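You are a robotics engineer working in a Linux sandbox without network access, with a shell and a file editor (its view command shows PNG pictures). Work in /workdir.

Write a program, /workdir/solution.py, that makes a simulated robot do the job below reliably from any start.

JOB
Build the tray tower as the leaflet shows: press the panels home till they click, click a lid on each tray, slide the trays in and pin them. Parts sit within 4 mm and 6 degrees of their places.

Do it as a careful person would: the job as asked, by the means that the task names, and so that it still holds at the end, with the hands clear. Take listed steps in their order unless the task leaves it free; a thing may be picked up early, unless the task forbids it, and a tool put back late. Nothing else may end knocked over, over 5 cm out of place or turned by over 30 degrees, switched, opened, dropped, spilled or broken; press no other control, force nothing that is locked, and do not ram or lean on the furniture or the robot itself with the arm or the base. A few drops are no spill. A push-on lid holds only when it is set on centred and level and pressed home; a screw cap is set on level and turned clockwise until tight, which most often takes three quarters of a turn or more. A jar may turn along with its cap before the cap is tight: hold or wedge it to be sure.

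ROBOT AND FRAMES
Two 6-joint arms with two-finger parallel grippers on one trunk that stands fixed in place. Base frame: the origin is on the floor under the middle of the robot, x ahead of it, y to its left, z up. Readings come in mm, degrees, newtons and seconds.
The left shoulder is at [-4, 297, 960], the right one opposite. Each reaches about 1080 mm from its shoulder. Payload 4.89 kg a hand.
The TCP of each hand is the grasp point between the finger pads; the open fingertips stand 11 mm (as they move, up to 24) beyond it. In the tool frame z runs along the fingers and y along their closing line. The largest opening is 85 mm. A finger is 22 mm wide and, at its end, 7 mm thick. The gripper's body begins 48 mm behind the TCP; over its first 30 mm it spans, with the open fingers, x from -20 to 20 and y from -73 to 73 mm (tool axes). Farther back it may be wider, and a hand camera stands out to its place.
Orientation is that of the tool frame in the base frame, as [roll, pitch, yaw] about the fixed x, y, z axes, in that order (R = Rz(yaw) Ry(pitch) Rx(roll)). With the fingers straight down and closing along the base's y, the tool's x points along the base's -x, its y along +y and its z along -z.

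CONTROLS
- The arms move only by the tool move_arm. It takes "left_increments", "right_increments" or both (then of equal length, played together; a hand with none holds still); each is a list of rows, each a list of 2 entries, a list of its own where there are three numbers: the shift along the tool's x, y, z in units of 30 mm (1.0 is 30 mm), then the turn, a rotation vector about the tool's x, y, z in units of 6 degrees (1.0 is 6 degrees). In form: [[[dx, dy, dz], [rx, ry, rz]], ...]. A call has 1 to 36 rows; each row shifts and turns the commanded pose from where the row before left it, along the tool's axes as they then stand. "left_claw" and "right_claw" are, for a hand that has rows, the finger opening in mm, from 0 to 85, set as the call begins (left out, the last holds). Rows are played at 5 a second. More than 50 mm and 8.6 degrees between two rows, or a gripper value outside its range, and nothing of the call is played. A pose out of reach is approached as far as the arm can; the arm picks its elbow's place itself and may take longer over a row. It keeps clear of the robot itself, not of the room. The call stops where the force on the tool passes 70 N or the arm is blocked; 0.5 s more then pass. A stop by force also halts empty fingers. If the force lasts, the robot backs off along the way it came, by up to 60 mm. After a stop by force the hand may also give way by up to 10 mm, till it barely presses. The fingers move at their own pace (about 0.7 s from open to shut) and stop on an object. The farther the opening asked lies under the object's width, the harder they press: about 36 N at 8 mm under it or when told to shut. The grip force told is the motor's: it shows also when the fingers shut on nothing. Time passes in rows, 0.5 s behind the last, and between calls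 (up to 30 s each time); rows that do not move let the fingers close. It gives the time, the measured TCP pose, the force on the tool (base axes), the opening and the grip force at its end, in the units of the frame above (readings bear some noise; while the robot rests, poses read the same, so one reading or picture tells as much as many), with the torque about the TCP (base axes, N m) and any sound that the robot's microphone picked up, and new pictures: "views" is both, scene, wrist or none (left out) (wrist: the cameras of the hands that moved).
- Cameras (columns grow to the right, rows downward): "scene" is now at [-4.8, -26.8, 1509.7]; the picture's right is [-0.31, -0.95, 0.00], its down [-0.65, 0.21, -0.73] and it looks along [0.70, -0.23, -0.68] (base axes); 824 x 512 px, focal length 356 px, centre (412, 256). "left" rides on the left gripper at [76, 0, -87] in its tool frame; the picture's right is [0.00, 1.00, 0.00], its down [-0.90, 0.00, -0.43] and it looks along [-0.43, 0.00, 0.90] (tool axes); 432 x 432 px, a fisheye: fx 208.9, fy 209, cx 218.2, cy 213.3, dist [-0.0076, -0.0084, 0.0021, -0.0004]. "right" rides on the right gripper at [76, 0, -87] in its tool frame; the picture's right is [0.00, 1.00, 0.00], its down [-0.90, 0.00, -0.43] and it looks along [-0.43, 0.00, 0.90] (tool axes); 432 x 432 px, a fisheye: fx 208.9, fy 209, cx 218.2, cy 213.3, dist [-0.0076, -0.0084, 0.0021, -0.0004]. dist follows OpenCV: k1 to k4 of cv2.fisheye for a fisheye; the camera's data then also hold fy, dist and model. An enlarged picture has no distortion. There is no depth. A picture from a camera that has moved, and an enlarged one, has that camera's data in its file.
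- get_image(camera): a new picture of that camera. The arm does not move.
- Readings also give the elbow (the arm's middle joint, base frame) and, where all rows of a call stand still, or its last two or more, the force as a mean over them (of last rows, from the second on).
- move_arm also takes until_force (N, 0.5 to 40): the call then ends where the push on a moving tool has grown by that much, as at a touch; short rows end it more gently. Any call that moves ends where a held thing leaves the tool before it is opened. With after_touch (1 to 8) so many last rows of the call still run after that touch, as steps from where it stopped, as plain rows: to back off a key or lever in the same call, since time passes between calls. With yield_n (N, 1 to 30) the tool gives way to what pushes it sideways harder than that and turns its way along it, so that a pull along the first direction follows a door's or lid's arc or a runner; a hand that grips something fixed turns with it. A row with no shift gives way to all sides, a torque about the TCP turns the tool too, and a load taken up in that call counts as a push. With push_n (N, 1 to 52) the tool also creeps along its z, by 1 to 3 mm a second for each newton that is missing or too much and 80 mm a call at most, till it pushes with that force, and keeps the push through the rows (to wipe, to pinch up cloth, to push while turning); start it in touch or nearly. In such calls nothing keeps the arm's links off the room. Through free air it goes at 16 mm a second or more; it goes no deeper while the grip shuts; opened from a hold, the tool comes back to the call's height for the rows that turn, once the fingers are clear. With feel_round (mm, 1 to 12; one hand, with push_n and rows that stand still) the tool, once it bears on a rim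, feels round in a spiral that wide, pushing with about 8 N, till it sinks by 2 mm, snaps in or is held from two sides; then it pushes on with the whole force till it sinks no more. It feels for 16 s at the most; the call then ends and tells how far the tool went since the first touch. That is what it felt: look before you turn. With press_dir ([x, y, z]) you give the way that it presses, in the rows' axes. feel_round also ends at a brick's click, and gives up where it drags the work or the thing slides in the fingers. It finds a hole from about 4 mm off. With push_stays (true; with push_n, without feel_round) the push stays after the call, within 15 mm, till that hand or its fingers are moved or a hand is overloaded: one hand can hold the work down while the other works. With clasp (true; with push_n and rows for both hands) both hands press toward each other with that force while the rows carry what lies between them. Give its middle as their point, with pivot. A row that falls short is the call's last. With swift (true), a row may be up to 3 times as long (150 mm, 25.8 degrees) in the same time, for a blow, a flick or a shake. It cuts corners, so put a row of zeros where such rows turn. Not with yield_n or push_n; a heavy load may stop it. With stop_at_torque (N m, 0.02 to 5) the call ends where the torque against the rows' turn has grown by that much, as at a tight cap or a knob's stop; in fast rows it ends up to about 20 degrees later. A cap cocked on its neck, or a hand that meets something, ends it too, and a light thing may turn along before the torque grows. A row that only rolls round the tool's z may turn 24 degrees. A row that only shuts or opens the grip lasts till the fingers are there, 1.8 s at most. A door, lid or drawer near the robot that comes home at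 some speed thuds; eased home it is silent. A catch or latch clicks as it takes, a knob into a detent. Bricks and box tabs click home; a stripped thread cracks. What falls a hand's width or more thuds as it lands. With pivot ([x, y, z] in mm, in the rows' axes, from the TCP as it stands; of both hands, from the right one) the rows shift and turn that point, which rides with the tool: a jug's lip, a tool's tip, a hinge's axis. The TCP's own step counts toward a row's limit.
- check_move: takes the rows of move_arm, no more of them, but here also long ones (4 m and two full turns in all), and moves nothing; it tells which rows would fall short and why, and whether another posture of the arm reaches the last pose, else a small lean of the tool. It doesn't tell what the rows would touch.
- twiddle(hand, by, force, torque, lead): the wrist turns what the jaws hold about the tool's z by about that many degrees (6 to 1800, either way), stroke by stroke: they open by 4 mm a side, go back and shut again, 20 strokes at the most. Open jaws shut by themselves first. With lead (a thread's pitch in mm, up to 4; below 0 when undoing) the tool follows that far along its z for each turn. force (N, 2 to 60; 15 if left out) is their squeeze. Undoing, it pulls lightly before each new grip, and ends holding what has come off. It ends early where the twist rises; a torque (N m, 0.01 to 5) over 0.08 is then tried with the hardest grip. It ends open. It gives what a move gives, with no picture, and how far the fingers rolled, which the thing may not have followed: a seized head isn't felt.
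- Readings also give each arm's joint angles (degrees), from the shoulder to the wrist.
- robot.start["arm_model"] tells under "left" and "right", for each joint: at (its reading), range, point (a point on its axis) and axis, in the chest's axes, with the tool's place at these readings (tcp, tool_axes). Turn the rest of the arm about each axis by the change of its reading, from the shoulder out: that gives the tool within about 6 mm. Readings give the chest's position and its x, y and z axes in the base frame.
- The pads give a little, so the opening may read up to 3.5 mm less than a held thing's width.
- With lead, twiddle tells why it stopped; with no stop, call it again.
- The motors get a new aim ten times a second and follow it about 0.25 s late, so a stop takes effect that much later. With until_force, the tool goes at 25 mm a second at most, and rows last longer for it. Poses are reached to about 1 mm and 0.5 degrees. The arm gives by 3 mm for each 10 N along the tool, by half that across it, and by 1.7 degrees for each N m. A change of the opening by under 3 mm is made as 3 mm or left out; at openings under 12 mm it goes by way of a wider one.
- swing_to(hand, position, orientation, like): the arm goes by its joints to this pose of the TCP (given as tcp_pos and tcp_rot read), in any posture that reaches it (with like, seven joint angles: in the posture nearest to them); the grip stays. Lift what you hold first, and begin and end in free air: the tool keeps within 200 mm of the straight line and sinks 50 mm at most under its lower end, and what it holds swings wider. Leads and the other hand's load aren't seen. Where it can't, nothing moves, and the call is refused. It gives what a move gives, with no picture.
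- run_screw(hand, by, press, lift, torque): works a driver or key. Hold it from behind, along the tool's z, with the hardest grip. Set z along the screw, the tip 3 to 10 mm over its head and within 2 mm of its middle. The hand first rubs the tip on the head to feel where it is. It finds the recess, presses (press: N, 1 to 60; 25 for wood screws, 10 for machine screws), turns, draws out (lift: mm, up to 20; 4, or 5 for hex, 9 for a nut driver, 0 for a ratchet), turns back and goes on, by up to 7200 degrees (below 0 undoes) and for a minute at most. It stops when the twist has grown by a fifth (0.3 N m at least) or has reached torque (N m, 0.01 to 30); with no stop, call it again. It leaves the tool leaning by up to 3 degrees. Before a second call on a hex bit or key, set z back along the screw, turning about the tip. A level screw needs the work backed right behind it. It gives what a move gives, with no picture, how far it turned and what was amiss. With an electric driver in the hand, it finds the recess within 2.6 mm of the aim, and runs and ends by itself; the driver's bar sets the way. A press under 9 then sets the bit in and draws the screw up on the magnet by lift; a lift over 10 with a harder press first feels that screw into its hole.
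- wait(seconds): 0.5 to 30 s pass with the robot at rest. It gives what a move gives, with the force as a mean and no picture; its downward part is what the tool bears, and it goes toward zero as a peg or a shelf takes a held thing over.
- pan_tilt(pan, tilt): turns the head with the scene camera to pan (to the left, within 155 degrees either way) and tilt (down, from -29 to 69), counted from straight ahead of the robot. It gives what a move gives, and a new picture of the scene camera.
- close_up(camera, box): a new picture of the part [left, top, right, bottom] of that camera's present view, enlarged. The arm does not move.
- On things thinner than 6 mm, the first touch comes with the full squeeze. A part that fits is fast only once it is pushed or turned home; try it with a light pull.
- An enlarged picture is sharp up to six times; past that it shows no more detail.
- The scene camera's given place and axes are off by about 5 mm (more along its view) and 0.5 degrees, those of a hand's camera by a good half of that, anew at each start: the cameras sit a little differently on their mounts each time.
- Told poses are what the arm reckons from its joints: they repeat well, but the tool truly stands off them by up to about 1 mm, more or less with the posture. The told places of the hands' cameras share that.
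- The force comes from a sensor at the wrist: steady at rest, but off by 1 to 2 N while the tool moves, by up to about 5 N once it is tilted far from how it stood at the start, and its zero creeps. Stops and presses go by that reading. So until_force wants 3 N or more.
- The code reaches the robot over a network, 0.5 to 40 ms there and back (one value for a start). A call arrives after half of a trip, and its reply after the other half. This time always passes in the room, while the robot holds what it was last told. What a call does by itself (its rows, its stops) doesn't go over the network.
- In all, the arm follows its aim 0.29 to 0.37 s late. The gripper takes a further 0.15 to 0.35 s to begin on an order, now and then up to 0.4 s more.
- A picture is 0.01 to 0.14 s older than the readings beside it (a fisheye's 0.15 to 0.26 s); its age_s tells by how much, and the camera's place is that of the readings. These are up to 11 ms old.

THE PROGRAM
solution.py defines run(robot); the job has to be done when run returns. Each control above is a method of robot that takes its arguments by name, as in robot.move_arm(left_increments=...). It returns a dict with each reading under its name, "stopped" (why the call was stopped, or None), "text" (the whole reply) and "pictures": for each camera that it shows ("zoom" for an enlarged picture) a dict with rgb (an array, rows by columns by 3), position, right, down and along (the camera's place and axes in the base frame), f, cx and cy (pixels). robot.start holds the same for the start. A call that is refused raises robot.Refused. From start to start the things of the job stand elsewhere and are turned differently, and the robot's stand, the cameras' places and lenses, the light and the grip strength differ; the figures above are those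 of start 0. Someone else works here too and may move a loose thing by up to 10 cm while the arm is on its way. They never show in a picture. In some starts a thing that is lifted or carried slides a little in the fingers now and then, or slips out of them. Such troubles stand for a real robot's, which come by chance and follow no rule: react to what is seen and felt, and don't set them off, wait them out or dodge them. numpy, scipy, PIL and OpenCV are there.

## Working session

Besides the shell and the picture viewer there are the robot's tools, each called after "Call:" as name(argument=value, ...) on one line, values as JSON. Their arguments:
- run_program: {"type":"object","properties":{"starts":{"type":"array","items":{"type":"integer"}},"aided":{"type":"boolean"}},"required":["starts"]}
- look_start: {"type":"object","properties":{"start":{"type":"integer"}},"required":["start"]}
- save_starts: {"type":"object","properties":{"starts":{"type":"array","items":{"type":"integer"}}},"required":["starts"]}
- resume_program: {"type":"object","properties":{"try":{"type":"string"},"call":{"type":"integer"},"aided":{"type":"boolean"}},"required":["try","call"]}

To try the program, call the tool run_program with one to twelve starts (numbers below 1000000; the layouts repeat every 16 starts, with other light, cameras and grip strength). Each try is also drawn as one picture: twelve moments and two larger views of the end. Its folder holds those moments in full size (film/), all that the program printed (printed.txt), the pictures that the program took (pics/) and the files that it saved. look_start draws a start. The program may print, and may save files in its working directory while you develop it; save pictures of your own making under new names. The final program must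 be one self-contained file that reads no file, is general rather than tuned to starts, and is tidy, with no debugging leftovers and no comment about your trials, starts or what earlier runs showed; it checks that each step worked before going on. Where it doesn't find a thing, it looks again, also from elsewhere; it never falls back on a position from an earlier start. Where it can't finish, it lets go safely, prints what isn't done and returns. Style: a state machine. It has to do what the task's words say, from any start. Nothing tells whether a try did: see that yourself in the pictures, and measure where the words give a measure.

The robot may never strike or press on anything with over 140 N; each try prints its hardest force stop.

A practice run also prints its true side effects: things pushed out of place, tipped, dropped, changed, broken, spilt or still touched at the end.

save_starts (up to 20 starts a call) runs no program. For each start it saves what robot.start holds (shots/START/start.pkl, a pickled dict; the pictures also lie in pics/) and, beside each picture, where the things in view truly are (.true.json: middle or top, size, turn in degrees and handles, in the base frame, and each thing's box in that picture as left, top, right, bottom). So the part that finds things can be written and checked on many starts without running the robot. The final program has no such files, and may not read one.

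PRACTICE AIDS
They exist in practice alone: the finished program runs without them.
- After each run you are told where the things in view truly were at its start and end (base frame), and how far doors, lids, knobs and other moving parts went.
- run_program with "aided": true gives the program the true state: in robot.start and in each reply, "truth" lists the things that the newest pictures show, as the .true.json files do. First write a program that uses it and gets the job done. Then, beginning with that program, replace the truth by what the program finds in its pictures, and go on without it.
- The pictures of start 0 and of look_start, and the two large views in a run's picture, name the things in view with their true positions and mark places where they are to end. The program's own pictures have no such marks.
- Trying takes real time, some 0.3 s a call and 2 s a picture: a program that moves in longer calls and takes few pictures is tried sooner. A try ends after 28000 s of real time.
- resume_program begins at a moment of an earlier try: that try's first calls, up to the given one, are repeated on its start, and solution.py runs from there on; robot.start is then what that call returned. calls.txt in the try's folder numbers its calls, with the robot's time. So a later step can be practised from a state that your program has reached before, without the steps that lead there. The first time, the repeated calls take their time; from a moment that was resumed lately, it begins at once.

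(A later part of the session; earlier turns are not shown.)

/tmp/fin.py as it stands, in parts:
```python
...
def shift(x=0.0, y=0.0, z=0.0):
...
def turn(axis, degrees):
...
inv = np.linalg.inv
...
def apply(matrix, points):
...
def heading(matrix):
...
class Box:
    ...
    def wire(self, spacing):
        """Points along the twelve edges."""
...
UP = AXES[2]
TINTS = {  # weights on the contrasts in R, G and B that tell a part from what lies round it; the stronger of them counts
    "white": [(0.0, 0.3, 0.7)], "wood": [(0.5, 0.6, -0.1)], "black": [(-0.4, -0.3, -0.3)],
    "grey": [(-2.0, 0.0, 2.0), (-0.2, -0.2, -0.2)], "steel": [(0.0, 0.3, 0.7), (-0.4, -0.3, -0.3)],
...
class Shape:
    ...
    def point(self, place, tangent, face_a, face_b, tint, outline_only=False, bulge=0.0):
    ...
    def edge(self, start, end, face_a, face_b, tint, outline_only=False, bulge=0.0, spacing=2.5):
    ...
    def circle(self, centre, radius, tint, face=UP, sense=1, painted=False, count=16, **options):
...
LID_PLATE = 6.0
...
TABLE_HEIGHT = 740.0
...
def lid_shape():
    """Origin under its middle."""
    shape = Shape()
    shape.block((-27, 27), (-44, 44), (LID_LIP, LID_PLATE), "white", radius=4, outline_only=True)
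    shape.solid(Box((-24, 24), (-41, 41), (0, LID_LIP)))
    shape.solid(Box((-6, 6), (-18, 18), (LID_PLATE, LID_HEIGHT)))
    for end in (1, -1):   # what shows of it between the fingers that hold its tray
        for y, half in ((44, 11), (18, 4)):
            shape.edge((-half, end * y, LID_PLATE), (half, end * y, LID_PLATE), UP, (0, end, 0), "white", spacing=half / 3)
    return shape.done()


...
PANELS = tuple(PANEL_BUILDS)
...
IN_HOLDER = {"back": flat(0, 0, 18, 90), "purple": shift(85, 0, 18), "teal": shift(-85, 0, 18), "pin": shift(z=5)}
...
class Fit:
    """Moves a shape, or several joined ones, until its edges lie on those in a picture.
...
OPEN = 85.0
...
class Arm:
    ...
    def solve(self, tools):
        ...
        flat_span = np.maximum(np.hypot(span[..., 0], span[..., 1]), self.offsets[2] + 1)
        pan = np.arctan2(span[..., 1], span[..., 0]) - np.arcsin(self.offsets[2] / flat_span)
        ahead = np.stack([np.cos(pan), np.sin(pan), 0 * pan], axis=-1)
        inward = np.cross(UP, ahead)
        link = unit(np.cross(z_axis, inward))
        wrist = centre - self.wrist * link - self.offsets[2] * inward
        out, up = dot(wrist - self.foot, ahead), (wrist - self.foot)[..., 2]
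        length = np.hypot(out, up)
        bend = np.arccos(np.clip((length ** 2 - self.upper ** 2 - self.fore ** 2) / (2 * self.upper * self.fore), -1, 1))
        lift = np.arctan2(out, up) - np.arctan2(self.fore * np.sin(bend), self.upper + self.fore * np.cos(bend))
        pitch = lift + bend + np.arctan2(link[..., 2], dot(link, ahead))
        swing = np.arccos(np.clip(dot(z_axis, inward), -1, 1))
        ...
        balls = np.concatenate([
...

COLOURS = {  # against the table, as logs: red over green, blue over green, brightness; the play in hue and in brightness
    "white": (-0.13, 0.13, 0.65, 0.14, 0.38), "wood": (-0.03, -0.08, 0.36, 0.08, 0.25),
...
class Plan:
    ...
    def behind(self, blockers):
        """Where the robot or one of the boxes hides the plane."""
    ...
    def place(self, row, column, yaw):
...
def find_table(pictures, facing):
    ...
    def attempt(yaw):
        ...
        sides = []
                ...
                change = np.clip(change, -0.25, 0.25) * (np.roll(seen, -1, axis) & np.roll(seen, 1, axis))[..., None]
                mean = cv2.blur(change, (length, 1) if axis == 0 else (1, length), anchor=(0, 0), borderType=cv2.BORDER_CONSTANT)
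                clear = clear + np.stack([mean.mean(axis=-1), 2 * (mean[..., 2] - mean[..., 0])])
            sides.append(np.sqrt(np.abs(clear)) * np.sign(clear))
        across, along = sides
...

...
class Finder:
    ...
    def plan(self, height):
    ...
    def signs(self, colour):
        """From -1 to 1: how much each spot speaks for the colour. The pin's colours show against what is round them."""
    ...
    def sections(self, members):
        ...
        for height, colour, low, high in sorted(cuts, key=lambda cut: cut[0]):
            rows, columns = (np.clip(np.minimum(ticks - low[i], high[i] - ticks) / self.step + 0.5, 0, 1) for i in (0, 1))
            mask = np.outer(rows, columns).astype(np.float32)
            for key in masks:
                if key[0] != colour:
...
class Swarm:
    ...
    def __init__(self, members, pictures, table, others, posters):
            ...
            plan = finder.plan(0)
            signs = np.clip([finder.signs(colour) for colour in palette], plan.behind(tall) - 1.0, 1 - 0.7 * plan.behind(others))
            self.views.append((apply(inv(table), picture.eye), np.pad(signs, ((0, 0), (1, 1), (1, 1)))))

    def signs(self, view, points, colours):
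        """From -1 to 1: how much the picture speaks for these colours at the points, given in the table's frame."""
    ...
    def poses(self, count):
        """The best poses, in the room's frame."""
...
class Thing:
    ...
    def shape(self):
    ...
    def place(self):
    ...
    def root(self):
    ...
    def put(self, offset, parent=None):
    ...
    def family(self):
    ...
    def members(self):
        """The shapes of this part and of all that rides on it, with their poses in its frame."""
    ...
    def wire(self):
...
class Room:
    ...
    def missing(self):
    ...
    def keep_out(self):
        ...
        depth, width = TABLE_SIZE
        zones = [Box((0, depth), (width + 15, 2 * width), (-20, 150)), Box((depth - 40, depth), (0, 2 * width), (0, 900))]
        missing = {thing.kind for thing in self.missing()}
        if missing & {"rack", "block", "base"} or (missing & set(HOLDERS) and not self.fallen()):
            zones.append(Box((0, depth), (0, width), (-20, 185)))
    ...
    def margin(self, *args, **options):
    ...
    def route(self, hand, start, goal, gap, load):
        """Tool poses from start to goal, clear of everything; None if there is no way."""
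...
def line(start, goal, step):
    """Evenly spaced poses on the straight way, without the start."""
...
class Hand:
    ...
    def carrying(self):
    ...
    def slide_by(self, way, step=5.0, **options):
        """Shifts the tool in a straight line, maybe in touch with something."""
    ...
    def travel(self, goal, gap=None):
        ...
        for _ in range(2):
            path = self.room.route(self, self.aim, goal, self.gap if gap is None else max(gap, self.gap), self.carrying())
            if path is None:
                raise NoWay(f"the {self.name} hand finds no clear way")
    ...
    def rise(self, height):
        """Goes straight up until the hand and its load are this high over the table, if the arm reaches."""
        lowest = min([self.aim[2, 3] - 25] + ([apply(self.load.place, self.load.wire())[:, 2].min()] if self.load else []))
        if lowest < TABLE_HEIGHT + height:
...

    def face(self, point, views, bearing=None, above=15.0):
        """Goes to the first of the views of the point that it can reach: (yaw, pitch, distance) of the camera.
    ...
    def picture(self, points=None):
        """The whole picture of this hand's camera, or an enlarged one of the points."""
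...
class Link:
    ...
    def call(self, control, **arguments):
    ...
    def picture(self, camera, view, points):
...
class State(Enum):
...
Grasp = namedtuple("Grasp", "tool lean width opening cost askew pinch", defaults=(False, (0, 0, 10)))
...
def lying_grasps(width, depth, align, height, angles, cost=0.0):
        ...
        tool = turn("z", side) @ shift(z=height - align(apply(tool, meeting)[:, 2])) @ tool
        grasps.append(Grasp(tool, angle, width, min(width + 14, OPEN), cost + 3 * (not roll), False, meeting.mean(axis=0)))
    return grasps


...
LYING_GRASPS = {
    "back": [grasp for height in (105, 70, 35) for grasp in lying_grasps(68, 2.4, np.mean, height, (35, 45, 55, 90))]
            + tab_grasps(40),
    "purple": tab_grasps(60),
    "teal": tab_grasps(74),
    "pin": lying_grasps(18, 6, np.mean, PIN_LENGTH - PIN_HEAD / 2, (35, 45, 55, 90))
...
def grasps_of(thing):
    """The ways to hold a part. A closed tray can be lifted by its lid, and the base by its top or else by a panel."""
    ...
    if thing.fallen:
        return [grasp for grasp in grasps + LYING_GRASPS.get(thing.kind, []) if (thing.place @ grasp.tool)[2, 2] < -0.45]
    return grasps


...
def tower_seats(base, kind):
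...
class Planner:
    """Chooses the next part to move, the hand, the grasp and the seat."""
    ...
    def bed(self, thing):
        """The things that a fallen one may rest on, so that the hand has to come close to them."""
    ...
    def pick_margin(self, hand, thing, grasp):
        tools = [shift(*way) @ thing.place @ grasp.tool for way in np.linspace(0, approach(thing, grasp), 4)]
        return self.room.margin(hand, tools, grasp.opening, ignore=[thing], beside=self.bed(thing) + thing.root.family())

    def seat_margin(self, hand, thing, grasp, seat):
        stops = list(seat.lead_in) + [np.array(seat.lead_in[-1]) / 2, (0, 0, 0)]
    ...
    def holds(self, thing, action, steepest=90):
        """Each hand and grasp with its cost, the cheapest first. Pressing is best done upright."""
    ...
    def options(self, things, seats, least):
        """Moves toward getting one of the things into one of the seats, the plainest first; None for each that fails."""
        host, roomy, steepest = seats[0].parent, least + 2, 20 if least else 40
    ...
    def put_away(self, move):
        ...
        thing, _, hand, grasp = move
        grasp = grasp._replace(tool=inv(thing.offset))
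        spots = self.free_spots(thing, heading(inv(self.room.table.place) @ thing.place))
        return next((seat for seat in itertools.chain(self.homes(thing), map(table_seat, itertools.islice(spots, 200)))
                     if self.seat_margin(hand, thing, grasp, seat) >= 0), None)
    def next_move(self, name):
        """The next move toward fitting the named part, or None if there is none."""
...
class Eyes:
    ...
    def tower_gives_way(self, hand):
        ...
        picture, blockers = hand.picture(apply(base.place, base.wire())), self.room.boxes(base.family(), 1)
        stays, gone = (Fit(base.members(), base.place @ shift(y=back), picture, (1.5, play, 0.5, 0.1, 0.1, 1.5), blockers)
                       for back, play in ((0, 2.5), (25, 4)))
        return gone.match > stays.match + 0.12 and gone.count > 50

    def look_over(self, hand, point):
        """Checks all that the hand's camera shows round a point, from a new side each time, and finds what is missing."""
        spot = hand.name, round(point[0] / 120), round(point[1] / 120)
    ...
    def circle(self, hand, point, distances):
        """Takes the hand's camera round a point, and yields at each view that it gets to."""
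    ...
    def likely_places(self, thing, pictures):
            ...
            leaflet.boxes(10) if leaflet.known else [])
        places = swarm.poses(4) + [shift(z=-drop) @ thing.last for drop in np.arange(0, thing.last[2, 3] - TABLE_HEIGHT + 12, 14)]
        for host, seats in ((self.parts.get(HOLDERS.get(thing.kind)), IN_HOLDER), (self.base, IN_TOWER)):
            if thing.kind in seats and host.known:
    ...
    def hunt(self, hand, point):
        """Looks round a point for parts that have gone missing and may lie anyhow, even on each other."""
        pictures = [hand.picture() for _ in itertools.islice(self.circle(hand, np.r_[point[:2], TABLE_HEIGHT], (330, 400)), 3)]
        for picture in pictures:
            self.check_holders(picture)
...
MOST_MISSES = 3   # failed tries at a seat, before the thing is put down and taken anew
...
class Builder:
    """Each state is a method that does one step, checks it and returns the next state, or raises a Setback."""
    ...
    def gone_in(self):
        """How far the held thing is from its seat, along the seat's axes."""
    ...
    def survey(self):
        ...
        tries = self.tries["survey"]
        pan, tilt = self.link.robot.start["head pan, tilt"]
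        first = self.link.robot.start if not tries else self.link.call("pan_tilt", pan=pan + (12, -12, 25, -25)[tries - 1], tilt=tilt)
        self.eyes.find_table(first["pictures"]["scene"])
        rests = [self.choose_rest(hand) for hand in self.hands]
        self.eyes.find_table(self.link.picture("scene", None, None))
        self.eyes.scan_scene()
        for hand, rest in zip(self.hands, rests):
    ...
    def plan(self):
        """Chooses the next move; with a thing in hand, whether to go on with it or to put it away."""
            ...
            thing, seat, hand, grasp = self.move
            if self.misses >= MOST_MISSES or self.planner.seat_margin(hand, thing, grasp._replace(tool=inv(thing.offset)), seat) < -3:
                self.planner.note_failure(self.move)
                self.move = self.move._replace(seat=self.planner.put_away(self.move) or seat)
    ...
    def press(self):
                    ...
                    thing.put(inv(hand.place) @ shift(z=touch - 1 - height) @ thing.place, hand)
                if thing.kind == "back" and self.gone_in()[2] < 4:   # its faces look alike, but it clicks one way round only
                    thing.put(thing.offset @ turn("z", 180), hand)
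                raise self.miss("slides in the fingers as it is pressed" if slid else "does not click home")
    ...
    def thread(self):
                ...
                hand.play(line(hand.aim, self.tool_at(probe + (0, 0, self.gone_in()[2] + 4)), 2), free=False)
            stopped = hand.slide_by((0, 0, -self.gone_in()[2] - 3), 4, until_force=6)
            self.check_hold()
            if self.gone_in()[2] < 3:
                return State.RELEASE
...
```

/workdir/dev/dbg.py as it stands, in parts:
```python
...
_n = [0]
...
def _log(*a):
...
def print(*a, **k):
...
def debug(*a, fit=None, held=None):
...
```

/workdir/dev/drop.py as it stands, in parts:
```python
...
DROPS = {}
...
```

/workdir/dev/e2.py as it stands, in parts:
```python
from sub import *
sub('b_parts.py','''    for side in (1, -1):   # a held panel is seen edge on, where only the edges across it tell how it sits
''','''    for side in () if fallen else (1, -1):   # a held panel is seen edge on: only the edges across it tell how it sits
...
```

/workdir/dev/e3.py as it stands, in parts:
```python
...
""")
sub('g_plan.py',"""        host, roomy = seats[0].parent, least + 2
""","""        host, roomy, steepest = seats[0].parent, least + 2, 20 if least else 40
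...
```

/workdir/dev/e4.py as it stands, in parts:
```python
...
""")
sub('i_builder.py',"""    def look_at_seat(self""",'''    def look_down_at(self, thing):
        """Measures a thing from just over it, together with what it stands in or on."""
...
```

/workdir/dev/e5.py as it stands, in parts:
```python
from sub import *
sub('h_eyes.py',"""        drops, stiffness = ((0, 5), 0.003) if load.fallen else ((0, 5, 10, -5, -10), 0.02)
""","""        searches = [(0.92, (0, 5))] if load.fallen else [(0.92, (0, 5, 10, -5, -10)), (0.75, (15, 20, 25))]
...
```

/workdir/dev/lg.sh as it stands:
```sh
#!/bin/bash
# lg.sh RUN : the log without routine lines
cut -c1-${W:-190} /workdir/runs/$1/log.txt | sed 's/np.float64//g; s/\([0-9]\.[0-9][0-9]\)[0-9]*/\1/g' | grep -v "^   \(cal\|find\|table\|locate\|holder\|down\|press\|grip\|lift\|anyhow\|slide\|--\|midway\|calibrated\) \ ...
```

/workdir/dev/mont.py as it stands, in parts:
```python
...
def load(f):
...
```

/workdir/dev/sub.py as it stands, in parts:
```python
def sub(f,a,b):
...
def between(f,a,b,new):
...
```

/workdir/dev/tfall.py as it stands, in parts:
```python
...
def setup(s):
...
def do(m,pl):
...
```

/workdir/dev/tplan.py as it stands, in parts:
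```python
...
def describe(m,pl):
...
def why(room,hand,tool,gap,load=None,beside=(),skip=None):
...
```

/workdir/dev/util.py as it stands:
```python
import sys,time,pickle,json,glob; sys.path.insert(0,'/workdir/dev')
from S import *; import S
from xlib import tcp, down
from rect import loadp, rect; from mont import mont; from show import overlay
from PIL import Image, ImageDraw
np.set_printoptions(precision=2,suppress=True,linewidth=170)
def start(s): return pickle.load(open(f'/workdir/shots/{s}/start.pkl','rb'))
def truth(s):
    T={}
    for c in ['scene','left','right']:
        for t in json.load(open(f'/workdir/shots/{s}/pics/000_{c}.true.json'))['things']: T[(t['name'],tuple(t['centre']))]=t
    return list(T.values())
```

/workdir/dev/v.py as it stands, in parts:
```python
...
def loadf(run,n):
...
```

```bash
cd /workdir/dev && cat > e6.py <<'EOF'
from sub import *
sub('b_parts.py',"TINTS = {  # weights on the contrasts in R, G and B that tell a part from what lies round it; the stronger of them counts\n","TINTS = {  # weights on the contrasts in R, G and B that tell a part from what lies round it; the stronger set counts\n")
sub('b_parts.py','''            shape.edge((-half, end * y, LID_PLATE), (half, end * y, LID_PLATE), UP, (0, end, 0), "white", spacing=half / 3)
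''','''            shape.edge((-half, end * y, LID_PLATE), (half, end * y, LID_PLATE), UP, (0, end, 0), "white",
                       spacing=half / 3)
''')
sub('d_arm.py','''        bend = np.arccos(np.clip((length ** 2 - self.upper ** 2 - self.fore ** 2) / (2 * self.upper * self.fore), -1, 1))
''','''        cosine = (length ** 2 - self.upper ** 2 - self.fore ** 2) / (2 * self.upper * self.fore)
        bend = np.arccos(np.clip(cosine, -1, 1))
''')
sub('e_survey.py',"COLOURS = {  # against the table, as logs: red over green, blue over green, brightness; the play in hue and in brightness","COLOURS = {  # against the table, as logs: red over green, blue over green, brightness; the play in hue and brightness")
sub('e_survey.py','''                mean = cv2.blur(change, (length, 1) if axis == 0 else (1, length), anchor=(0, 0), borderType=cv2.BORDER_CONSTANT)
''','''                mean = cv2.blur(change, (length, 1) if axis == 0 else (1, length), anchor=(0, 0),
                                borderType=cv2.BORDER_CONSTANT)
''')
sub('e_survey.py','''            rows, columns = (np.clip(np.minimum(ticks - low[i], high[i] - ticks) / self.step + 0.5, 0, 1) for i in (0, 1))
''','''            rows, columns = (np.clip(np.minimum(ticks - low[i], high[i] - ticks) / self.step + 0.5, 0, 1)
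                             for i in (0, 1))
''')
sub('e_survey.py','''            signs = np.clip([finder.signs(colour) for colour in palette], plan.behind(tall) - 1.0, 1 - 0.7 * plan.behind(others))
''','''            signs = np.clip([finder.signs(colour) for colour in palette],
                            plan.behind(tall) - 1.0, 1 - 0.7 * plan.behind(others))
''')
sub('f_motion.py','''        zones = [Box((0, depth), (width + 15, 2 * width), (-20, 150)), Box((depth - 40, depth), (0, 2 * width), (0, 900))]
''','''        zones = [Box((0, depth), (width + 15, 2 * width), (-20, 150)),
                 Box((depth - 40, depth), (0, 2 * width), (0, 900))]
''')
sub('f_motion.py','''            path = self.room.route(self, self.aim, goal, self.gap if gap is None else max(gap, self.gap), self.carrying())
''','''            path = self.room.route(self, self.aim, goal, max(gap or 0, self.gap), self.carrying())
''')
between('f_motion.py','        lowest = min([self.aim','    def face(self','''        lowest = self.aim[2, 3] - 25
        if self.load:
            lowest = min(lowest, apply(self.load.place, self.load.wire())[:, 2].min())
        if lowest < TABLE_HEIGHT + height:
            path = line(self.aim, shift(z=TABLE_HEIGHT + height - lowest) @ self.aim, 15)
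            margins = np.array([self.room.margin(self, [tool], self.gap, ignore=self.room.things, zones=False)
                                for tool in path])
            self.play(itertools.compress(path, np.cumprod(margins > min(0, margins[0] - 2))))

''')
sub('g_plan.py','''        grasps.append(Grasp(tool, angle, width, min(width + 14, OPEN), cost + 3 * (not roll), False, meeting.mean(axis=0)))
''','''        grasps.append(Grasp(tool, angle, width, min(width + 14, OPEN), cost + 3 * (not roll),
                            pinch=meeting.mean(axis=0)))
''')
sub('g_plan.py','''        return [grasp for grasp in grasps + LYING_GRASPS.get(thing.kind, []) if (thing.place @ grasp.tool)[2, 2] < -0.45]
''','''        return [grasp for grasp in grasps + LYING_GRASPS.get(thing.kind, [])
                if (thing.place @ grasp.tool)[2, 2] < -0.45]
''')
sub('g_plan.py','''        return self.room.margin(hand, tools, grasp.opening, ignore=[thing], beside=self.bed(thing) + thing.root.family())
''','''        return self.room.margin(hand, tools, grasp.opening, ignore=[thing],
                                beside=self.bed(thing) + thing.root.family())
''')
sub('g_plan.py','"""Moves toward getting one of the things into one of the seats, the plainest first; None for each that fails."""','"""Moves toward getting one of the things into a seat, the plainest first; None for each that fails."""')
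sub('h_eyes.py','''        stays, gone = (Fit(base.members(), base.place @ shift(y=back), picture, (1.5, play, 0.5, 0.1, 0.1, 1.5), blockers)
                       for back, play in ((0, 2.5), (25, 4)))
''','''        stays, gone = (Fit(base.members(), base.place @ shift(y=back), picture, (1.5, play, 0.5, 0.1, 0.1, 1.5),
                           blockers) for back, play in ((0, 2.5), (25, 4)))
''')
sub('h_eyes.py','''"""Checks all that the hand's camera shows round a point, from a new side each time, and finds what is missing."""''','''"""Checks all that the hand's camera shows round a point, from a new side each time; finds what is missing."""''')
sub('h_eyes.py','''        places = swarm.poses(4) + [shift(z=-drop) @ thing.last for drop in np.arange(0, thing.last[2, 3] - TABLE_HEIGHT + 12, 14)]
''','''        drops = np.arange(0, thing.last[2, 3] - TABLE_HEIGHT + 12, 14)
        places = swarm.poses(4) + [shift(z=-drop) @ thing.last for drop in drops]
''')
sub('h_eyes.py','''        pictures = [hand.picture() for _ in itertools.islice(self.circle(hand, np.r_[point[:2], TABLE_HEIGHT], (330, 400)), 3)]
''','''        views = self.circle(hand, np.r_[point[:2], TABLE_HEIGHT], (330, 400))
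        pictures = [hand.picture() for _ in itertools.islice(views, 3)]
''')
sub('i_builder.py','''        pan, tilt = self.link.robot.start["head pan, tilt"]
        first = self.link.robot.start if not tries else self.link.call("pan_tilt", pan=pan + (12, -12, 25, -25)[tries - 1], tilt=tilt)
''','''        first = self.link.robot.start
        if tries:
            pan, tilt = first["head pan, tilt"]
            first = self.link.call("pan_tilt", pan=pan + (12, -12, 25, -25)[tries - 1], tilt=tilt)
''')
sub('i_builder.py','''            if self.misses >= MOST_MISSES or self.planner.seat_margin(hand, thing, grasp._replace(tool=inv(thing.offset)), seat) < -3:
''','''            grasp = grasp._replace(tool=inv(thing.offset))
            if self.misses >= MOST_MISSES or self.planner.seat_margin(hand, thing, grasp, seat) < -3:
''')
sub('i_builder.py','''                if thing.kind == "back" and self.gone_in()[2] < 4:   # its faces look alike, but it clicks one way round only
''','''                if thing.kind == "back" and self.gone_in()[2] < 4:   # its faces look alike; only one way round clicks
''')
sub('i_builder.py','''            stopped = hand.slide_by((0, 0, -self.gone_in()[2] - 3), 4, until_force=6)
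            debug("thread", self.gone_in(), hand.force, stopped)
''','''            hand.slide_by((0, 0, -self.gone_in()[2] - 3), 4, until_force=6)
            debug("thread", self.gone_in(), hand.force)
''')
EOF
python3 e6.py && python3 final.py /tmp/fin.py && cat > drop4.py <<'EOF'


# dev: panels and pin only, each dropped once (the pin goes into the bare base)
STEPS = PANELS + ("top", "pin")
def run(robot):
    rng = np.random.default_rng(int(robot.start['pictures']['scene']['rgb'].sum()) % 100000)
    for name in PANELS:
        DROPS[name] = [rng.choice([rng.uniform(35, 55), rng.uniform(55, 110), rng.uniform(110, 250)])]
    DROPS['pin'] = [rng.uniform(45, 200)]
    _log(DROPS)
    Builder(robot).run()
EOF
cd .. && ./build.sh dev/dbg.py dev/drop.py dev/drop4.py && python3 -c "import solution"; grep -n "def stands_well" -A8 src/g_plan.py | head -3
```

```text
once: ['check', 'numpy', 'press', 'slide', 'thread']
unused in guesses {'score'}
undefined: set() 2544 lines
304:    def stands_well(self, thing, least):
305-        """Whether a tray can go straight into the tower, or the tower can take all that is still out."""
306-        if thing.kind in TRAYS:
```

Call:
run_program(starts=[21,22,23,29,31], aided=true)

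```text
start 21: the program ran to its end; ended at 308 s after 160 calls; force stops 0; side effects: none; picture: runs/023_start21/film.png
truly, at the start (base frame, mm): tower base middle [797.0, -143.0, 749.0], turned -90.0 degrees; green drill tray middle [694.0, -458.0, 747.0], turned -86.0 degrees; yellow drill tray middle [629.0, -237.0, 747.0], turned 83.0 degrees; red drill tray middle [692.0, -564.0, 747.0], turned 82.0 degrees; blue drill tray middle [656.0, -374.0, 747.0], turned -88.0 degrees; locking pin middle [611.0, 64.0, 815.0], turned -106.0 degrees; teal tower side middle [891.0, 141.0, 822.0], turned -97.0 degrees; tower back middle [881.0, 59.0, 822.0], turned -97.0 degrees; purple tower side middle [871.0, -23.0, 822.0], turned -97.0 degrees; tower top middle [638.0, -108.0, 754.0], turned -151.0 degrees; tray lid middle [986.0, -352.0, 747.0], turned 126.0 degrees; tray lid middle [868.0, -245.0, 747.0], turned -89.0 degrees; tray lid middle [871.0, -497.0, 747.0], turned -146.0 degrees; tray lid middle [827.0, -354.0, 747.0], turned -113.0 degrees; pin block middle [611.0, 64.0, 762.0], turned -106.0 degrees; panel rack middle [881.0, 59.0, 749.0], turned -97.0 degrees
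truly, at the end (base frame, mm): tower base middle [797.0, -143.0, 749.0], turned -90.0 degrees; green drill tray middle [694.0, -458.0, 747.0], turned -86.0 degrees; yellow drill tray middle [629.0, -237.0, 747.0], turned 83.0 degrees; red drill tray middle [692.0, -564.0, 747.0], turned 82.0 degrees; blue drill tray middle [656.0, -374.0, 747.0], turned -88.0 degrees; locking pin middle [611.0, 64.0, 815.0], turned -106.0 degrees; teal tower side middle [891.0, 141.0, 822.0], turned -97.0 degrees; tower back middle [881.0, 59.0, 822.0], turned 83.0 degrees; purple tower side middle [871.0, -23.0, 822.0], turned -97.0 degrees; tower top middle [638.0, -108.0, 754.0], turned -151.0 degrees; tray lid middle [986.0, -352.0, 747.0], turned 126.0 degrees; tray lid middle [868.0, -245.0, 747.0], turned -89.0 degrees; tray lid middle [871.0, -497.0, 747.0], turned -146.0 degrees; tray lid middle [827.0, -354.0, 747.0], turned -113.0 degrees
carry: the right hand was stopped on its way: the held thing left the tool (induced)
plan: no hand gets at the back part
plan: no hand gets at the back part
plan: no hand gets at the back part
plan: no hand gets at the back part
plan: no hand gets at the back part
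Not done: back, purple, teal, top, pin

start 22: the program ran to its end; ended at 868 s after 411 calls; force stops 0; side effects: none; picture: runs/023_start22/film.png
truly, at the start (base frame, mm): tower base middle [823.0, -223.0, 749.0], turned -109.0 degrees; green drill tray middle [729.0, -535.0, 747.0], turned -90.0 degrees; yellow drill tray middle [638.0, -321.0, 747.0], turned 134.0 degrees; red drill tray middle [700.0, -637.0, 747.0], turned -87.0 degrees; blue drill tray middle [678.0, -445.0, 747.0], turned 81.0 degrees; locking pin middle [690.0, 30.0, 815.0], turned -63.0 degrees; teal tower side middle [867.0, 79.0, 822.0], turned -93.0 degrees; tower back middle [864.0, -3.0, 822.0], turned -93.0 degrees; purple tower side middle [860.0, -86.0, 822.0], turned -93.0 degrees; tower top middle [639.0, -96.0, 754.0], turned -108.0 degrees; tray lid middle [898.0, -532.0, 747.0], turned -94.0 degrees; tray lid middle [795.0, -361.0, 747.0], turned 97.0 degrees; tray lid middle [913.0, -624.0, 747.0], turned -105.0 degrees; tray lid middle [815.0, -450.0, 747.0], turned -86.0 degrees; pin block middle [690.0, 30.0, 762.0], turned -63.0 degrees; panel rack middle [864.0, -3.0, 749.0], turned -93.0 degrees
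truly, at the end (base frame, mm): tower base middle [822.0, -228.0, 749.0], turned -111.0 degrees; green drill tray middle [729.0, -535.0, 747.0], turned -90.0 degrees; yellow drill tray middle [638.0, -321.0, 747.0], turned 134.0 degrees; red drill tray middle [700.0, -637.0, 747.0], turned -87.0 degrees; blue drill tray middle [678.0, -445.0, 747.0], turned 81.0 degrees; locking pin middle [688.0, 32.0, 815.0], turned -64.0 degrees; teal tower side middle [867.0, 80.0, 822.0], turned -92.0 degrees; tower back middle [877.0, -248.0, 822.0], turned -111.0 degrees; purple tower side middle [891.0, -137.0, 763.0], turned -110.0 degrees; tower top middle [638.0, -96.0, 754.0], turned -108.0 degrees; tray lid middle [898.0, -532.0, 747.0], turned -94.0 degrees; tray lid middle [795.0, -361.0, 747.0], turned 97.0 degrees; tray lid middle [913.0, -624.0, 747.0], turned -105.0 degrees; tray lid middle [815.0, -450.0, 747.0], turned -86.0 degrees
carry: the right hand was stopped on its way: the held thing left the tool (induced)
pick: the back does not come up
pick: the rack is not where it was
pick: the rack is not where it was
press: the back slides in the fingers as it is pressed
carry: the right hand was stopped on its way: the held thing left the tool (induced)
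Not done: purple, teal, top, pin

start 23: the program ran to its end; ended at 600 s after 324 calls; force stops 0; side effects: none; picture: runs/023_start23/film.png
truly, at the start (base frame, mm): tower base middle [749.0, -136.0, 749.0], turned -95.0 degrees; green drill tray middle [670.0, -446.0, 747.0], turned -91.0 degrees; yellow drill tray middle [685.0, -264.0, 747.0], turned -70.0 degrees; red drill tray middle [564.0, -534.0, 747.0], turned -92.0 degrees; blue drill tray middle [629.0, -362.0, 747.0], turned 90.0 degrees; locking pin middle [664.0, 158.0, 815.0], turned -103.0 degrees; teal tower side middle [778.0, 165.0, 822.0], turned -86.0 degrees; tower back middle [783.0, 83.0, 822.0], turned -86.0 degrees; purple tower side middle [788.0, 1.0, 822.0], turned -86.0 degrees; tower top middle [595.0, 15.0, 754.0], turned 44.0 degrees; tray lid middle [811.0, -443.0, 747.0], turned -94.0 degrees; tray lid middle [853.0, -265.0, 747.0], turned -179.0 degrees; tray lid middle [953.0, -532.0, 747.0], turned 90.0 degrees; tray lid middle [908.0, -395.0, 747.0], turned -2.0 degrees; pin block middle [664.0, 158.0, 762.0], turned -103.0 degrees; panel rack middle [783.0, 83.0, 749.0], turned -86.0 degrees
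truly, at the end (base frame, mm): tower base middle [751.0, -137.0, 749.0], turned -96.0 degrees; green drill tray middle [670.0, -446.0, 747.0], turned -91.0 degrees; yellow drill tray middle [685.0, -264.0, 747.0], turned -70.0 degrees; red drill tray middle [564.0, -534.0, 747.0], turned -92.0 degrees; blue drill tray middle [629.0, -362.0, 747.0], turned 90.0 degrees; locking pin middle [670.0, -100.0, 760.0], turned -119.0 degrees; teal tower side middle [764.0, -110.0, 822.0], turned -96.0 degrees; tower back middle [809.0, -143.0, 822.0], turned -96.0 degrees; purple tower side middle [758.0, -167.0, 822.0], turned -96.0 degrees; tower top middle [766.0, -139.0, 904.0], turned -96.0 degrees; tray lid middle [811.0, -443.0, 747.0], turned -94.0 degrees; tray lid middle [853.0, -265.0, 747.0], turned -179.0 degrees; tray lid middle [953.0, -532.0, 747.0], turned 90.0 degrees; tray lid middle [908.0, -395.0, 747.0], turned -2.0 degrees
pick: the back does not come up
pick: the purple does not come up
pick: the teal does not come up
carry: the left hand was stopped on its way: the held thing left the tool (induced)
carry: the pin is not held as it should be
The tray tower is built and pinned.

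start 29: the program ran to its end; ended at 677 s after 334 calls; force stops 0; side effects: none; picture: runs/023_start29/film.png
truly, at the start (base frame, mm): tower base middle [717.0, -252.0, 749.0], turned -93.0 degrees; green drill tray middle [601.0, -532.0, 747.0], turned 95.0 degrees; yellow drill tray middle [697.0, -362.0, 747.0], turned -93.0 degrees; red drill tray middle [635.0, -628.0, 747.0], turned 77.0 degrees; blue drill tray middle [660.0, -445.0, 747.0], turned -92.0 degrees; locking pin middle [644.0, 31.0, 815.0], turned -85.0 degrees; teal tower side middle [817.0, 28.0, 822.0], turned -90.0 degrees; tower back middle [817.0, -55.0, 822.0], turned -90.0 degrees; purple tower side middle [816.0, -137.0, 822.0], turned -90.0 degrees; tower top middle [639.0, -79.0, 754.0], turned 113.0 degrees; tray lid middle [811.0, -491.0, 747.0], turned -111.0 degrees; tray lid middle [843.0, -396.0, 747.0], turned -89.0 degrees; tray lid middle [812.0, -591.0, 747.0], turned -64.0 degrees; tray lid middle [569.0, -344.0, 747.0], turned 33.0 degrees; pin block middle [643.0, 31.0, 762.0], turned -85.0 degrees; panel rack middle [817.0, -55.0, 749.0], turned -90.0 degrees
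truly, at the end (base frame, mm): tower base middle [713.0, -251.0, 749.0], turned -93.0 degrees; green drill tray middle [601.0, -532.0, 747.0], turned 95.0 degrees; yellow drill tray middle [697.0, -362.0, 747.0], turned -93.0 degrees; red drill tray middle [635.0, -628.0, 747.0], turned 77.0 degrees; blue drill tray middle [660.0, -445.0, 747.0], turned -92.0 degrees; locking pin middle [669.0, -73.0, 746.0], turned -157.0 degrees; teal tower side middle [724.0, -223.0, 822.0], turned -93.0 degrees; tower back middle [771.0, -254.0, 822.0], turned -93.0 degrees; purple tower side middle [721.0, -280.0, 822.0], turned -92.0 degrees; tower top middle [727.0, -252.0, 904.0], turned -93.0 degrees; tray lid middle [811.0, -491.0, 747.0], turned -111.0 degrees; tray lid middle [843.0, -396.0, 747.0], turned -89.0 degrees; tray lid middle [812.0, -591.0, 747.0], turned -64.0 degrees; tray lid middle [569.0, -344.0, 747.0], turned 33.0 degrees
carry: the right hand was stopped on its way: the held thing left the tool (induced)
carry: the right hand was stopped on its way: the held thing left the tool (induced)
carry: the right hand was stopped on its way: the held thing left the tool (induced)
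carry: the right hand was stopped on its way: the held thing left the tool (induced)
plan: no hand gets at the pin part
plan: no hand gets at the pin part
Not done: pin

start 31: the program ran to its end; ended at 514 s after 283 calls; force stops 0; side effects: none; picture: runs/023_start31/film.png
truly, at the start (base frame, mm): tower base middle [693.0, 564.0, 749.0], turned -42.0 degrees; green drill tray middle [815.0, 270.0, 747.0], turned -45.0 degrees; yellow drill tray middle [674.0, 319.0, 747.0], turned -1.0 degrees; red drill tray middle [818.0, 146.0, 747.0], turned 142.0 degrees; blue drill tray middle [1038.0, 433.0, 747.0], turned 50.0 degrees; locking pin middle [392.0, 578.0, 815.0], turned -79.0 degrees; teal tower side middle [480.0, 791.0, 822.0], turned -30.0 degrees; tower back middle [552.0, 750.0, 822.0], turned -30.0 degrees; purple tower side middle [624.0, 710.0, 822.0], turned -30.0 degrees; tower top middle [498.0, 499.0, 754.0], turned 113.0 degrees; tray lid middle [873.0, 413.0, 747.0], turned -62.0 degrees; tray lid middle [774.0, 451.0, 747.0], turned -55.0 degrees; tray lid middle [940.0, 271.0, 747.0], turned -18.0 degrees; tray lid middle [599.0, 422.0, 747.0], turned -5.0 degrees; pin block middle [392.0, 578.0, 762.0], turned -79.0 degrees; panel rack middle [552.0, 750.0, 749.0], turned -30.0 degrees
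truly, at the end (base frame, mm): tower base middle [694.0, 564.0, 749.0], turned -42.0 degrees; green drill tray middle [815.0, 270.0, 747.0], turned -45.0 degrees; yellow drill tray middle [674.0, 319.0, 747.0], turned -1.0 degrees; red drill tray middle [818.0, 146.0, 747.0], turned 142.0 degrees; blue drill tray middle [1038.0, 433.0, 747.0], turned 50.0 degrees; locking pin middle [660.0, 525.0, 816.0], turned -52.0 degrees; teal tower side middle [679.0, 591.0, 822.0], turned -42.0 degrees; tower back middle [733.0, 608.0, 822.0], turned -42.0 degrees; purple tower side middle [722.0, 553.0, 822.0], turned -42.0 degrees; tower top middle [703.0, 575.0, 904.0], turned -42.0 degrees; tray lid middle [873.0, 413.0, 747.0], turned -62.0 degrees; tray lid middle [774.0, 451.0, 747.0], turned -55.0 degrees; tray lid middle [940.0, 271.0, 747.0], turned -18.0 degrees; tray lid middle [599.0, 422.0, 747.0], turned -5.0 degrees; pin block middle [392.0, 578.0, 762.0], turned -79.0 degrees
carry: the left hand was stopped on its way: the held thing left the tool (induced)
pick: the back does not stand in its holder
pick: the purple does not come up
pick: the teal does not come up
carry: the left hand was stopped on its way: the held thing left the tool (induced)
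check: the block is not where it was
The tray tower is built and pinned.
```

```bash
cd /workdir; grep -l CRASH runs/023*/log.txt; f(){ W=$2 dev/lg.sh $1 | grep -v rehome | sed 's/TRUE-prior.*-fit/miss/; s/, False, .*)) / /' | uniq; }; echo "== 21"; f 023_start21 400 | cut -c1-130 | head -14; echo "== 22"; f 023_start22 400 | sed -n '/DROP purple/,$p' | cut -c1-130 | head -16;  f 023_start22 400 | grep -c "move purple None"; echo "== 29"; f 023_start29 400 | sed -n '/DROP pin/,$p' | cut -c1-140 | head -8; echo "== 23"; sed -n '/thread/,$p' runs/023_start23/log.txt | cut -c1-120 | tail -8
```

```text
== 21
{'back': [(92.43)], 'purple': [(86.55)], 'teal': [(43.41)], 'pin': [117.76]}
   move back base right (30, 6.0, 24, 3.0 17.21 30.00 
   DROP back 92.43 [ 840.9   31.7 1056.4]
carry: the right hand was stopped on its way: the held thing left the tool (induced)
   hunt back ((0.96), 532, array([788.65,  65.73, 753.86]), (99.63)) #11.4
   examine back 3 ((0.95), 541, array([788.62,  64.94, 754.43]), (99.44)) miss [ 0.5 -0.9 -0.6] tilt 99 99.40 #14.0
   move back None right (75, 40, 54, 4 24.00 12.69 
   load back firm [-1.55 -0.01 -0.32  0.03 -0.02 -0.04] 1.00 1.00 1.00 17 miss [ 1.5  0.5 -1.1] tilt 99 99.50 #17.0
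   load back firm [-1.34  0.32 -0.12  0.02  0.02 -0.09] 0.94 0.94 0.88 17 miss [ 0.4  0.3 -1.6] tilt 90 90.20 #18.0
   examine back 3 ((0.94), 542, array([770.9 ,  57.38, 742.15]), (89.87)) miss [ 0.9 -0.1  0.4] tilt 90 89.90 #19.0
   move back rack right (37, 30, 44, 6 4.00 30.00 
   load back firm [ 0.5  -0.31 -0.09  0.15  0.95 -0.07] 0.51 0.51 0.50 142 miss [ 0.5  0.6 -0.3] tilt 90 91.30 #21.0
   load back firm [ 1.5   0.47 -0.55  0.18 -1.13 -0.27] 0.98 0.98 0.97 142 miss [-0.4 -0.1 -0.7] tilt 2 1.30 #22.0
   load back slid [-1.13  0.26  0.51  0.02  1.71 -0.06] 0.80 0.86 0.90 145 miss [-1.  -0.1 -0.3] tilt 0 1.90 #23.0
== 22
   DROP purple 67.43 [ 838.7 -162.6  943. ]
carry: the right hand was stopped on its way: the held thing left the tool (induced)
   hunt purple ((0.94), 816, array([ 882.87, -140.91,  762.65]), (89.94)) #43.3
   examine purple 3 ((0.95), 821, array([ 882.66, -140.77,  762.52]), (90.10)) miss [-0.5  0.6 -0.6] tilt 90 90.10 #46.0
   move purple None right (75, 60, 74, 4 20.00 12.00 
pick: the fingers meet something on their way down to the purple
   move purple None right (75, 60, 74, 7 16.00 12.00 
pick: the fingers meet something on their way down to the purple
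   move purple None right (75, 60, 74, 4 24.00 12.00 
pick: the fingers meet something on their way down to the purple
   move purple None right (75, 60, 74, 7 24.00 12.00 
pick: the fingers meet something on their way down to the purple
   move purple None right (75, 60, 74, 4 24.00 12.00 
pick: the fingers meet something on their way down to the purple
   move purple None right (75, 60, 74, 7 24.00 12.00 
pick: the fingers meet something on their way down to the purple
11
== 29
   DROP pin 96.27 [647.9 -31.3 968.8]
carry: the right hand was stopped on its way: the held thing left the tool (induced)
   hunt pin ((0.94), 277, array([669.62, -73.63, 742.91]), (86.57)) #53.1
   examine pin 3 ((0.77), 286, array([669.26, -74.18, 744.4 ]), (88.01)) miss [-0.  -1.6 -1.1] tilt 87 88.00 #56.0
plan: no hand gets at the pin part
Not done: pin
== 23
   thread [-0.61 -1.15 -1.88] [ 2.6 -1.3 -3. ] 
   -- RELEASE 581.50 
   -- CHECK 585.90 
   locate base [-0.22 -0.45 -0.41 -0.64] 0.89 0.80 188 [0.07 0.15 0.07] #57.0
   -- PLAN 585.90 
   -- FINISH 585.90 
     * move_arm None ['heard: thud']
The tray tower is built and pinned.
```

```bash
cd /workdir/dev && cat tplan.py | head -40; echo ------; head -40 tfall.py; sed -n '/DROP purple/,$p' ../runs/023_start22/log.txt | grep "locate purple\|examine" | cut -c1-110 | head -8
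```

```text
from world import *
class FakeRobot:
    Refused=RuntimeError
    def __init__(s,st): s.start=st
def statics(s):
    import os
    fn=f'/workdir/dev/stat{s}.pkl'
    if os.path.exists(fn): return pickle.load(open(fn,'rb'))
    d=zp(s+16,'zoom'); p=pic(d,arms(s)); L=layout(s); A=[];B=[]
    for n in (*TRAYS,'base','top'):
        f=Fit([(SHAPES[n],EYE)],L[n],p,(30,30,8,.1,.1,4))
        if f.quality>.6: A.append(L[n][:3,3]); B.append(p.project(f.place[:3,3]))
    def res(x):
        p.frame=p.told@from_twist(x); return np.r_[(p.project(np.array(A))-B).ravel(),x/[5,5,12,.5,.5,.5]*.5]
    res(least_squares(res,np.zeros(6)).x)
    T=Fit([(SHAPES['table'],EYE)],d['table'],p,(25,25,.1,.1,.1,2)).place
    bl=[b.placed(v,2) for k,v in L.items() for b in SHAPES[k.rstrip('0123')].boxes]+[b.placed(L['rack']@IN_HOLDER[n],4) for n in PANELS for b in SHAPES[n].boxes]
    G=Finder(p,T,bl).find([(SHAPES['leaflet'],EYE)],swing=35)
    if G is None: print('no leaflet',s); G=T@flat(455,480,0,0)
    pickle.dump((T,G),open(fn,'wb')); return T,G
def world(s):
    link=Link(FakeRobot(start(s))); parts=make_parts(); room=Room(list(parts.values()))
    T,G=statics(s); room.table.put(T); parts['leaflet'].put(G)
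    for k,v in layout(s).items(): parts[k if k[:3]!='lid' else f'lid {int(k[3])+1}'].put(v)
    hands=[Hand(h,link,room) for h in HANDS]; hands[0].other,hands[1].other=hands[::-1]
    return link,parts,room,hands
def describe(m,pl):
    t=m.thing.place@m.grasp.tool; lean=np.degrees(np.arcsin(-m.grasp.tool[2,0]))
    where=m.seat.parent.name if m.seat.parent else 'TABLE(%.0f,%.0f)'%(np.linalg.norm(m.seat.offset[:2,3]-m.thing.place[:2,3]),wrap(heading(m.seat.offset)-heading(m.thing.place)))
    return f"{m.thing.name}>{where} {m.hand.name[0]} w{m.grasp.width} l{lean:.0f} m{min(pl.pick_margin(m.hand,m.thing,m.grasp),99):.0f}/{min(pl.seat_margin(m.hand,m.thing,m.grasp,m.seat),99):.0f}"
def why(room,hand,tool,gap,load=None,beside=(),skip=None):
    j,sp,b=hand.arm.solve(tool[None]); lo,hi=hand.arm.limits.T; ot=apply(inv(room.table.place),b[0,:,:3]); r=b[0,:,3]
    t=dict(joint=3*np.minimum(j-lo-4,hi-j-4).min(),reach=sp[0]-7,swing=3*(62-abs(j[0,4]-90)),wall=(ot[:,1]-r-7).min(),tab=(ot[:,2]-r-12).min())
    if min(t.values())>-25:
        t['bare']=room.margin(hand,[tool],gap,load,ignore=room.things)
        for x in room.things:
            m=room.margin(hand,[tool],gap,load,ignore=[y for y in room.things if y is not x],beside=beside)
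            if m<t['bare'] and x is not skip: t[x.name]=m
    k=min(t,key=t.get); return f'{k}{t[k]:.0f}'
def explain(pl,name):
------
from tplan import *
from multiprocessing import Pool
def setup(s):
    link,parts,room,hands=world(s); T=room.table.place
    for h,out,off,z in ((hands[0],380,55 if heading(T)>20 else 30,1200),(hands[1],380,8,1200)):
        P=flat(h.foot[0],h.foot[1],z,heading(T)+off)@shift(x=out); y=apply(inv(T),P[:3,3])[1]; P=T@shift(y=max(0,230-y))@inv(T)@P
        h.rests_at(shift(*P[:3,3])@pointing(heading(T))); h.aim=h.rest
    pl=Planner(room,parts,hands); pl.favourite=min(hands,key=lambda h:np.linalg.norm(h.foot-apply(T,(200,330,0)))); pl.favourite.calibrated=True
    return parts,room,hands,pl
def do(m,pl):
    m.thing.put(m.seat.offset,m.seat.parent); m.thing.fallen=m.seat.parent is None and m.thing.kind in HOLDERS
    pl.favourite=m.hand; m.hand.calibrated=True
    if m.seat.parent is pl.base: m.thing.fitted=True
def drop(t,room,rng,pl):
    a=t.place[:3,3]; b=pl.base.place[:3,3]; others=Boxes(room.boxes([t])); t.fallen=True
    g=np.array(list(itertools.product((-3,3),np.linspace(-1,1,12)*t.shape.boxes[0].half[1],np.linspace(0,132,18)))); g=np.vstack([g,t.shape.wire])
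    while True:
        c=a+(b-a)*rng.uniform(0,1)+rng.normal(size=3)*60
        t.put(turn('y',rng.choice([90,-90]) if t.kind!='pin' else -90)); P=flat(c[0],c[1],740+2.7*(t.kind=='pin'),rng.uniform(-180,180))@resting(t)
        q=apply(inv(room.table.place)@P,g)
        if q[:,1].min()<3 or q[:,0].min()<10 or q[:,1].max()>833: continue
        for z in (0,18):
            if others.clearance(apply(shift(z=z)@P,g)[None])[0]>-.1:
                if z and others.clearance(apply(shift(z=z-6)@P,t.shape.middle)[None,None])[0]>6: break
                t.put(shift(z=z)@P); return z
def job(a):
    s,name,seed=a; rng=np.random.default_rng([s,seed,len(name)]); parts,room,hands,pl=setup(s)
    for n in STEPS[:STEPS.index(name)]:
        while not parts[n].fitted: do(pl.next_move(n),pl)
    t=parts[name]; z=drop(t,room,rng,pl); out=f'{s} {name} {seed} z{z} up{t.place[2,0]:+.0f}: '; t0=time.time()
    for k in range(5):
        m=pl.next_move(name)
        if m is None: out+='NONE!!! '+('' if not pl.can_pick([t],0) else 'canpick'); break
        ok=room.route(m.hand,m.hand.aim,shift(*approach(m.thing,m.grasp))@m.thing.place@m.grasp.tool,m.grasp.opening,None)
        out+=describe(m,pl).replace(' l',f' a{m.grasp.lean} l',1)+('' if ok else ' NOWAY!!!')+'; '; do(m,pl)
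        if t.fitted: break
    return out+f' {time.time()-t0:.0f}s'
if __name__=='__main__':
    with Pool(2) as P:
        for l in P.imap(job,[(s,n,int(sys.argv[1])) for n in sys.argv[2:] for s in range(16)]): print(l,flush=True)
   examine purple 3 (np.float64(0.9524969549330086), 821, array([ 882.66, -140.77,  762.52]), np.float64(90.10
   locate purple [ 0.53  0.8   0.28 -0.03] 0.97 0.98 188 [0.22 0.22 0.23] #47.10
   locate purple [-0.87 -1.05 -0.17 -0.01] 0.92 0.93 155 [0.06 0.09 0.07] #48.0
   locate purple [ 0.98  1.54  0.98 -0.3 ] 0.97 0.95 192 [0.28 0.22 0.24] #49.10
   locate purple [-1.   -1.45 -0.24  0.33] 0.79 0.84 168 [0.07 0.07 0.06] #50.0
   locate purple [-0.11 -0.15 -1.04  0.02] 0.99 0.99 204 [0.31 0.53 0.22] #51.8
   locate purple [ 0.29  0.28 -0.31 -0.02] 0.92 0.93 155 [0.06 0.09 0.07] #52.0
   locate purple [-0.41  0.93 -0.36 -0.34] 0.96 0.96 189 [0.88 0.37 0.38] #53.9
```

```bash
cd /workdir/dev && cat >> dbg.py <<'EOF'
_nm = Planner.next_move
def _next(self, name):
    m = _nm(self, name); _n[0] += 1
    st = {t.name: dict(offset=t.offset, parent=t.parent and t.parent.name, doubt=t.doubt, fallen=t.fallen, fitted=t.fitted, last=t.last) for t in self.room.things + [self.room.table]}
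    pickle.dump((name, st, [(h.rest, h.aim, h.calibrated, h.usable) for h in self.hands], self.favourite.name), open(f'p{_n[0]:03d}.pkl', 'wb'))
    if m is None: _log('   noplan', f'p{_n[0]:03d}')
    return m
Planner.next_move = _next
EOF
cat > t2.py <<'EOF'
from tfall import *
parts,room,hands,pl=setup(5); b=parts['back']; b.put(IN_HOLDER['back']@turn('z',180),parts['rack'])
seats=tower_seats(pl.base,'back')
for c,h,g in pl.holds(b,State.PRESS):
    pm=pl.pick_margin(h,b,g)
    if pm>-3: print(h.name,g.lean,round(heading(g.tool)),'pick %.0f seat %.0f'%(pm,pl.seat_margin(h,b,g,seats[0])),why(room,h,seats[0].place()@g.tool,6))
t0=time.time(); m=pl.next_move('back'); print(m and describe(m,pl),time.time()-t0, len(grasps_of(pl.base)))
print('--- pin')
parts,room,hands,pl=setup(13)
for n in STEPS[:4]:
    while not parts[n].fitted: do(pl.next_move(n),pl)
t=parts['pin']; t.fallen=True
import v; p=v.loadf('023_start29',56); P=p.fits[0]['place']; P=P@turn("z",np.degrees(np.arctan2(P[2,1],P[2,0]))); t.put(P); print(P.round(2), parts['block'].place[:3,3])
for c,h,g in pl.holds(t,State.LAY):
    if h.name=='right': print(g.lean,g.width,'%.0f'%pl.pick_margin(h,t,g),why(room,h,t.place@g.tool,g.opening,beside=room.things,skip=t),end=' | ')
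t0=time.time(); m=pl.next_move('pin'); print(m and describe(m,pl),time.time()-t0)
EOF
python3 t2.py
```

```text
left 10 -90 pick 3 seat -110 reach-100
right 30 90 pick 18 seat -0 reach10
left 20 -90 pick 15 seat -137 reach-127
right 40 90 pick 30 seat -18 joint-18
left -10 90 pick 3 seat -110 reach-100
left 30 -90 pick 26 seat -164 reach-155
right -30 -90 pick 18 seat -0 reach10
left -20 90 pick 15 seat -137 reach-127
left 40 -90 pick 30 seat -191 reach-183
right -40 -90 pick 30 seat -18 joint-18
left -30 90 pick 26 seat -164 reach-155
left -40 90 pick 30 seat -191 reach-183
None 0.10067605972290039 0
--- pin
[[ -0.01  -0.94   0.33 646.3 ]
 [  0.03  -0.33  -0.94  -8.1 ]
 [  1.    -0.     0.03 741.97]
 [  0.     0.     0.     1.  ]] [644.  31. 740.]
35 18 -57 purple-57 | 45 18 -55 top-53 | 55 18 -50 top-50 | 90 18 14 bare14 | 30 18 -163 bare-163 | 30 18 -55 purple-55 | 30 18 -163 bare-163 | 35 18 -57 purple-57 | 45 18 -55 top-53 | 55 18 -50 top-50 | 90 18 -28 teal-16 | 40 18 -150 bare-150 | 40 18 -56 purple-56 | 40 18 -151 bare-151 | 45 6 -54 top-49 | 90 6 15 bare15 | 45 6 -33 top-30 | 90 6 10 bare10 | -30 18 -93 bare-93 | -30 18 -163 bare-163 | -30 18 -163 bare-163 | -40 18 -56 purple-56 | -40 18 -151 bare-151 | -40 18 -150 bare-150 | 45 6 -54 top-49 | 90 6 15 bare15 | 45 6 -33 top-30 | 90 6 10 bare10 | pin>TABLE(62,-95) r w18 l90 m14/9 3.3752570152282715
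```

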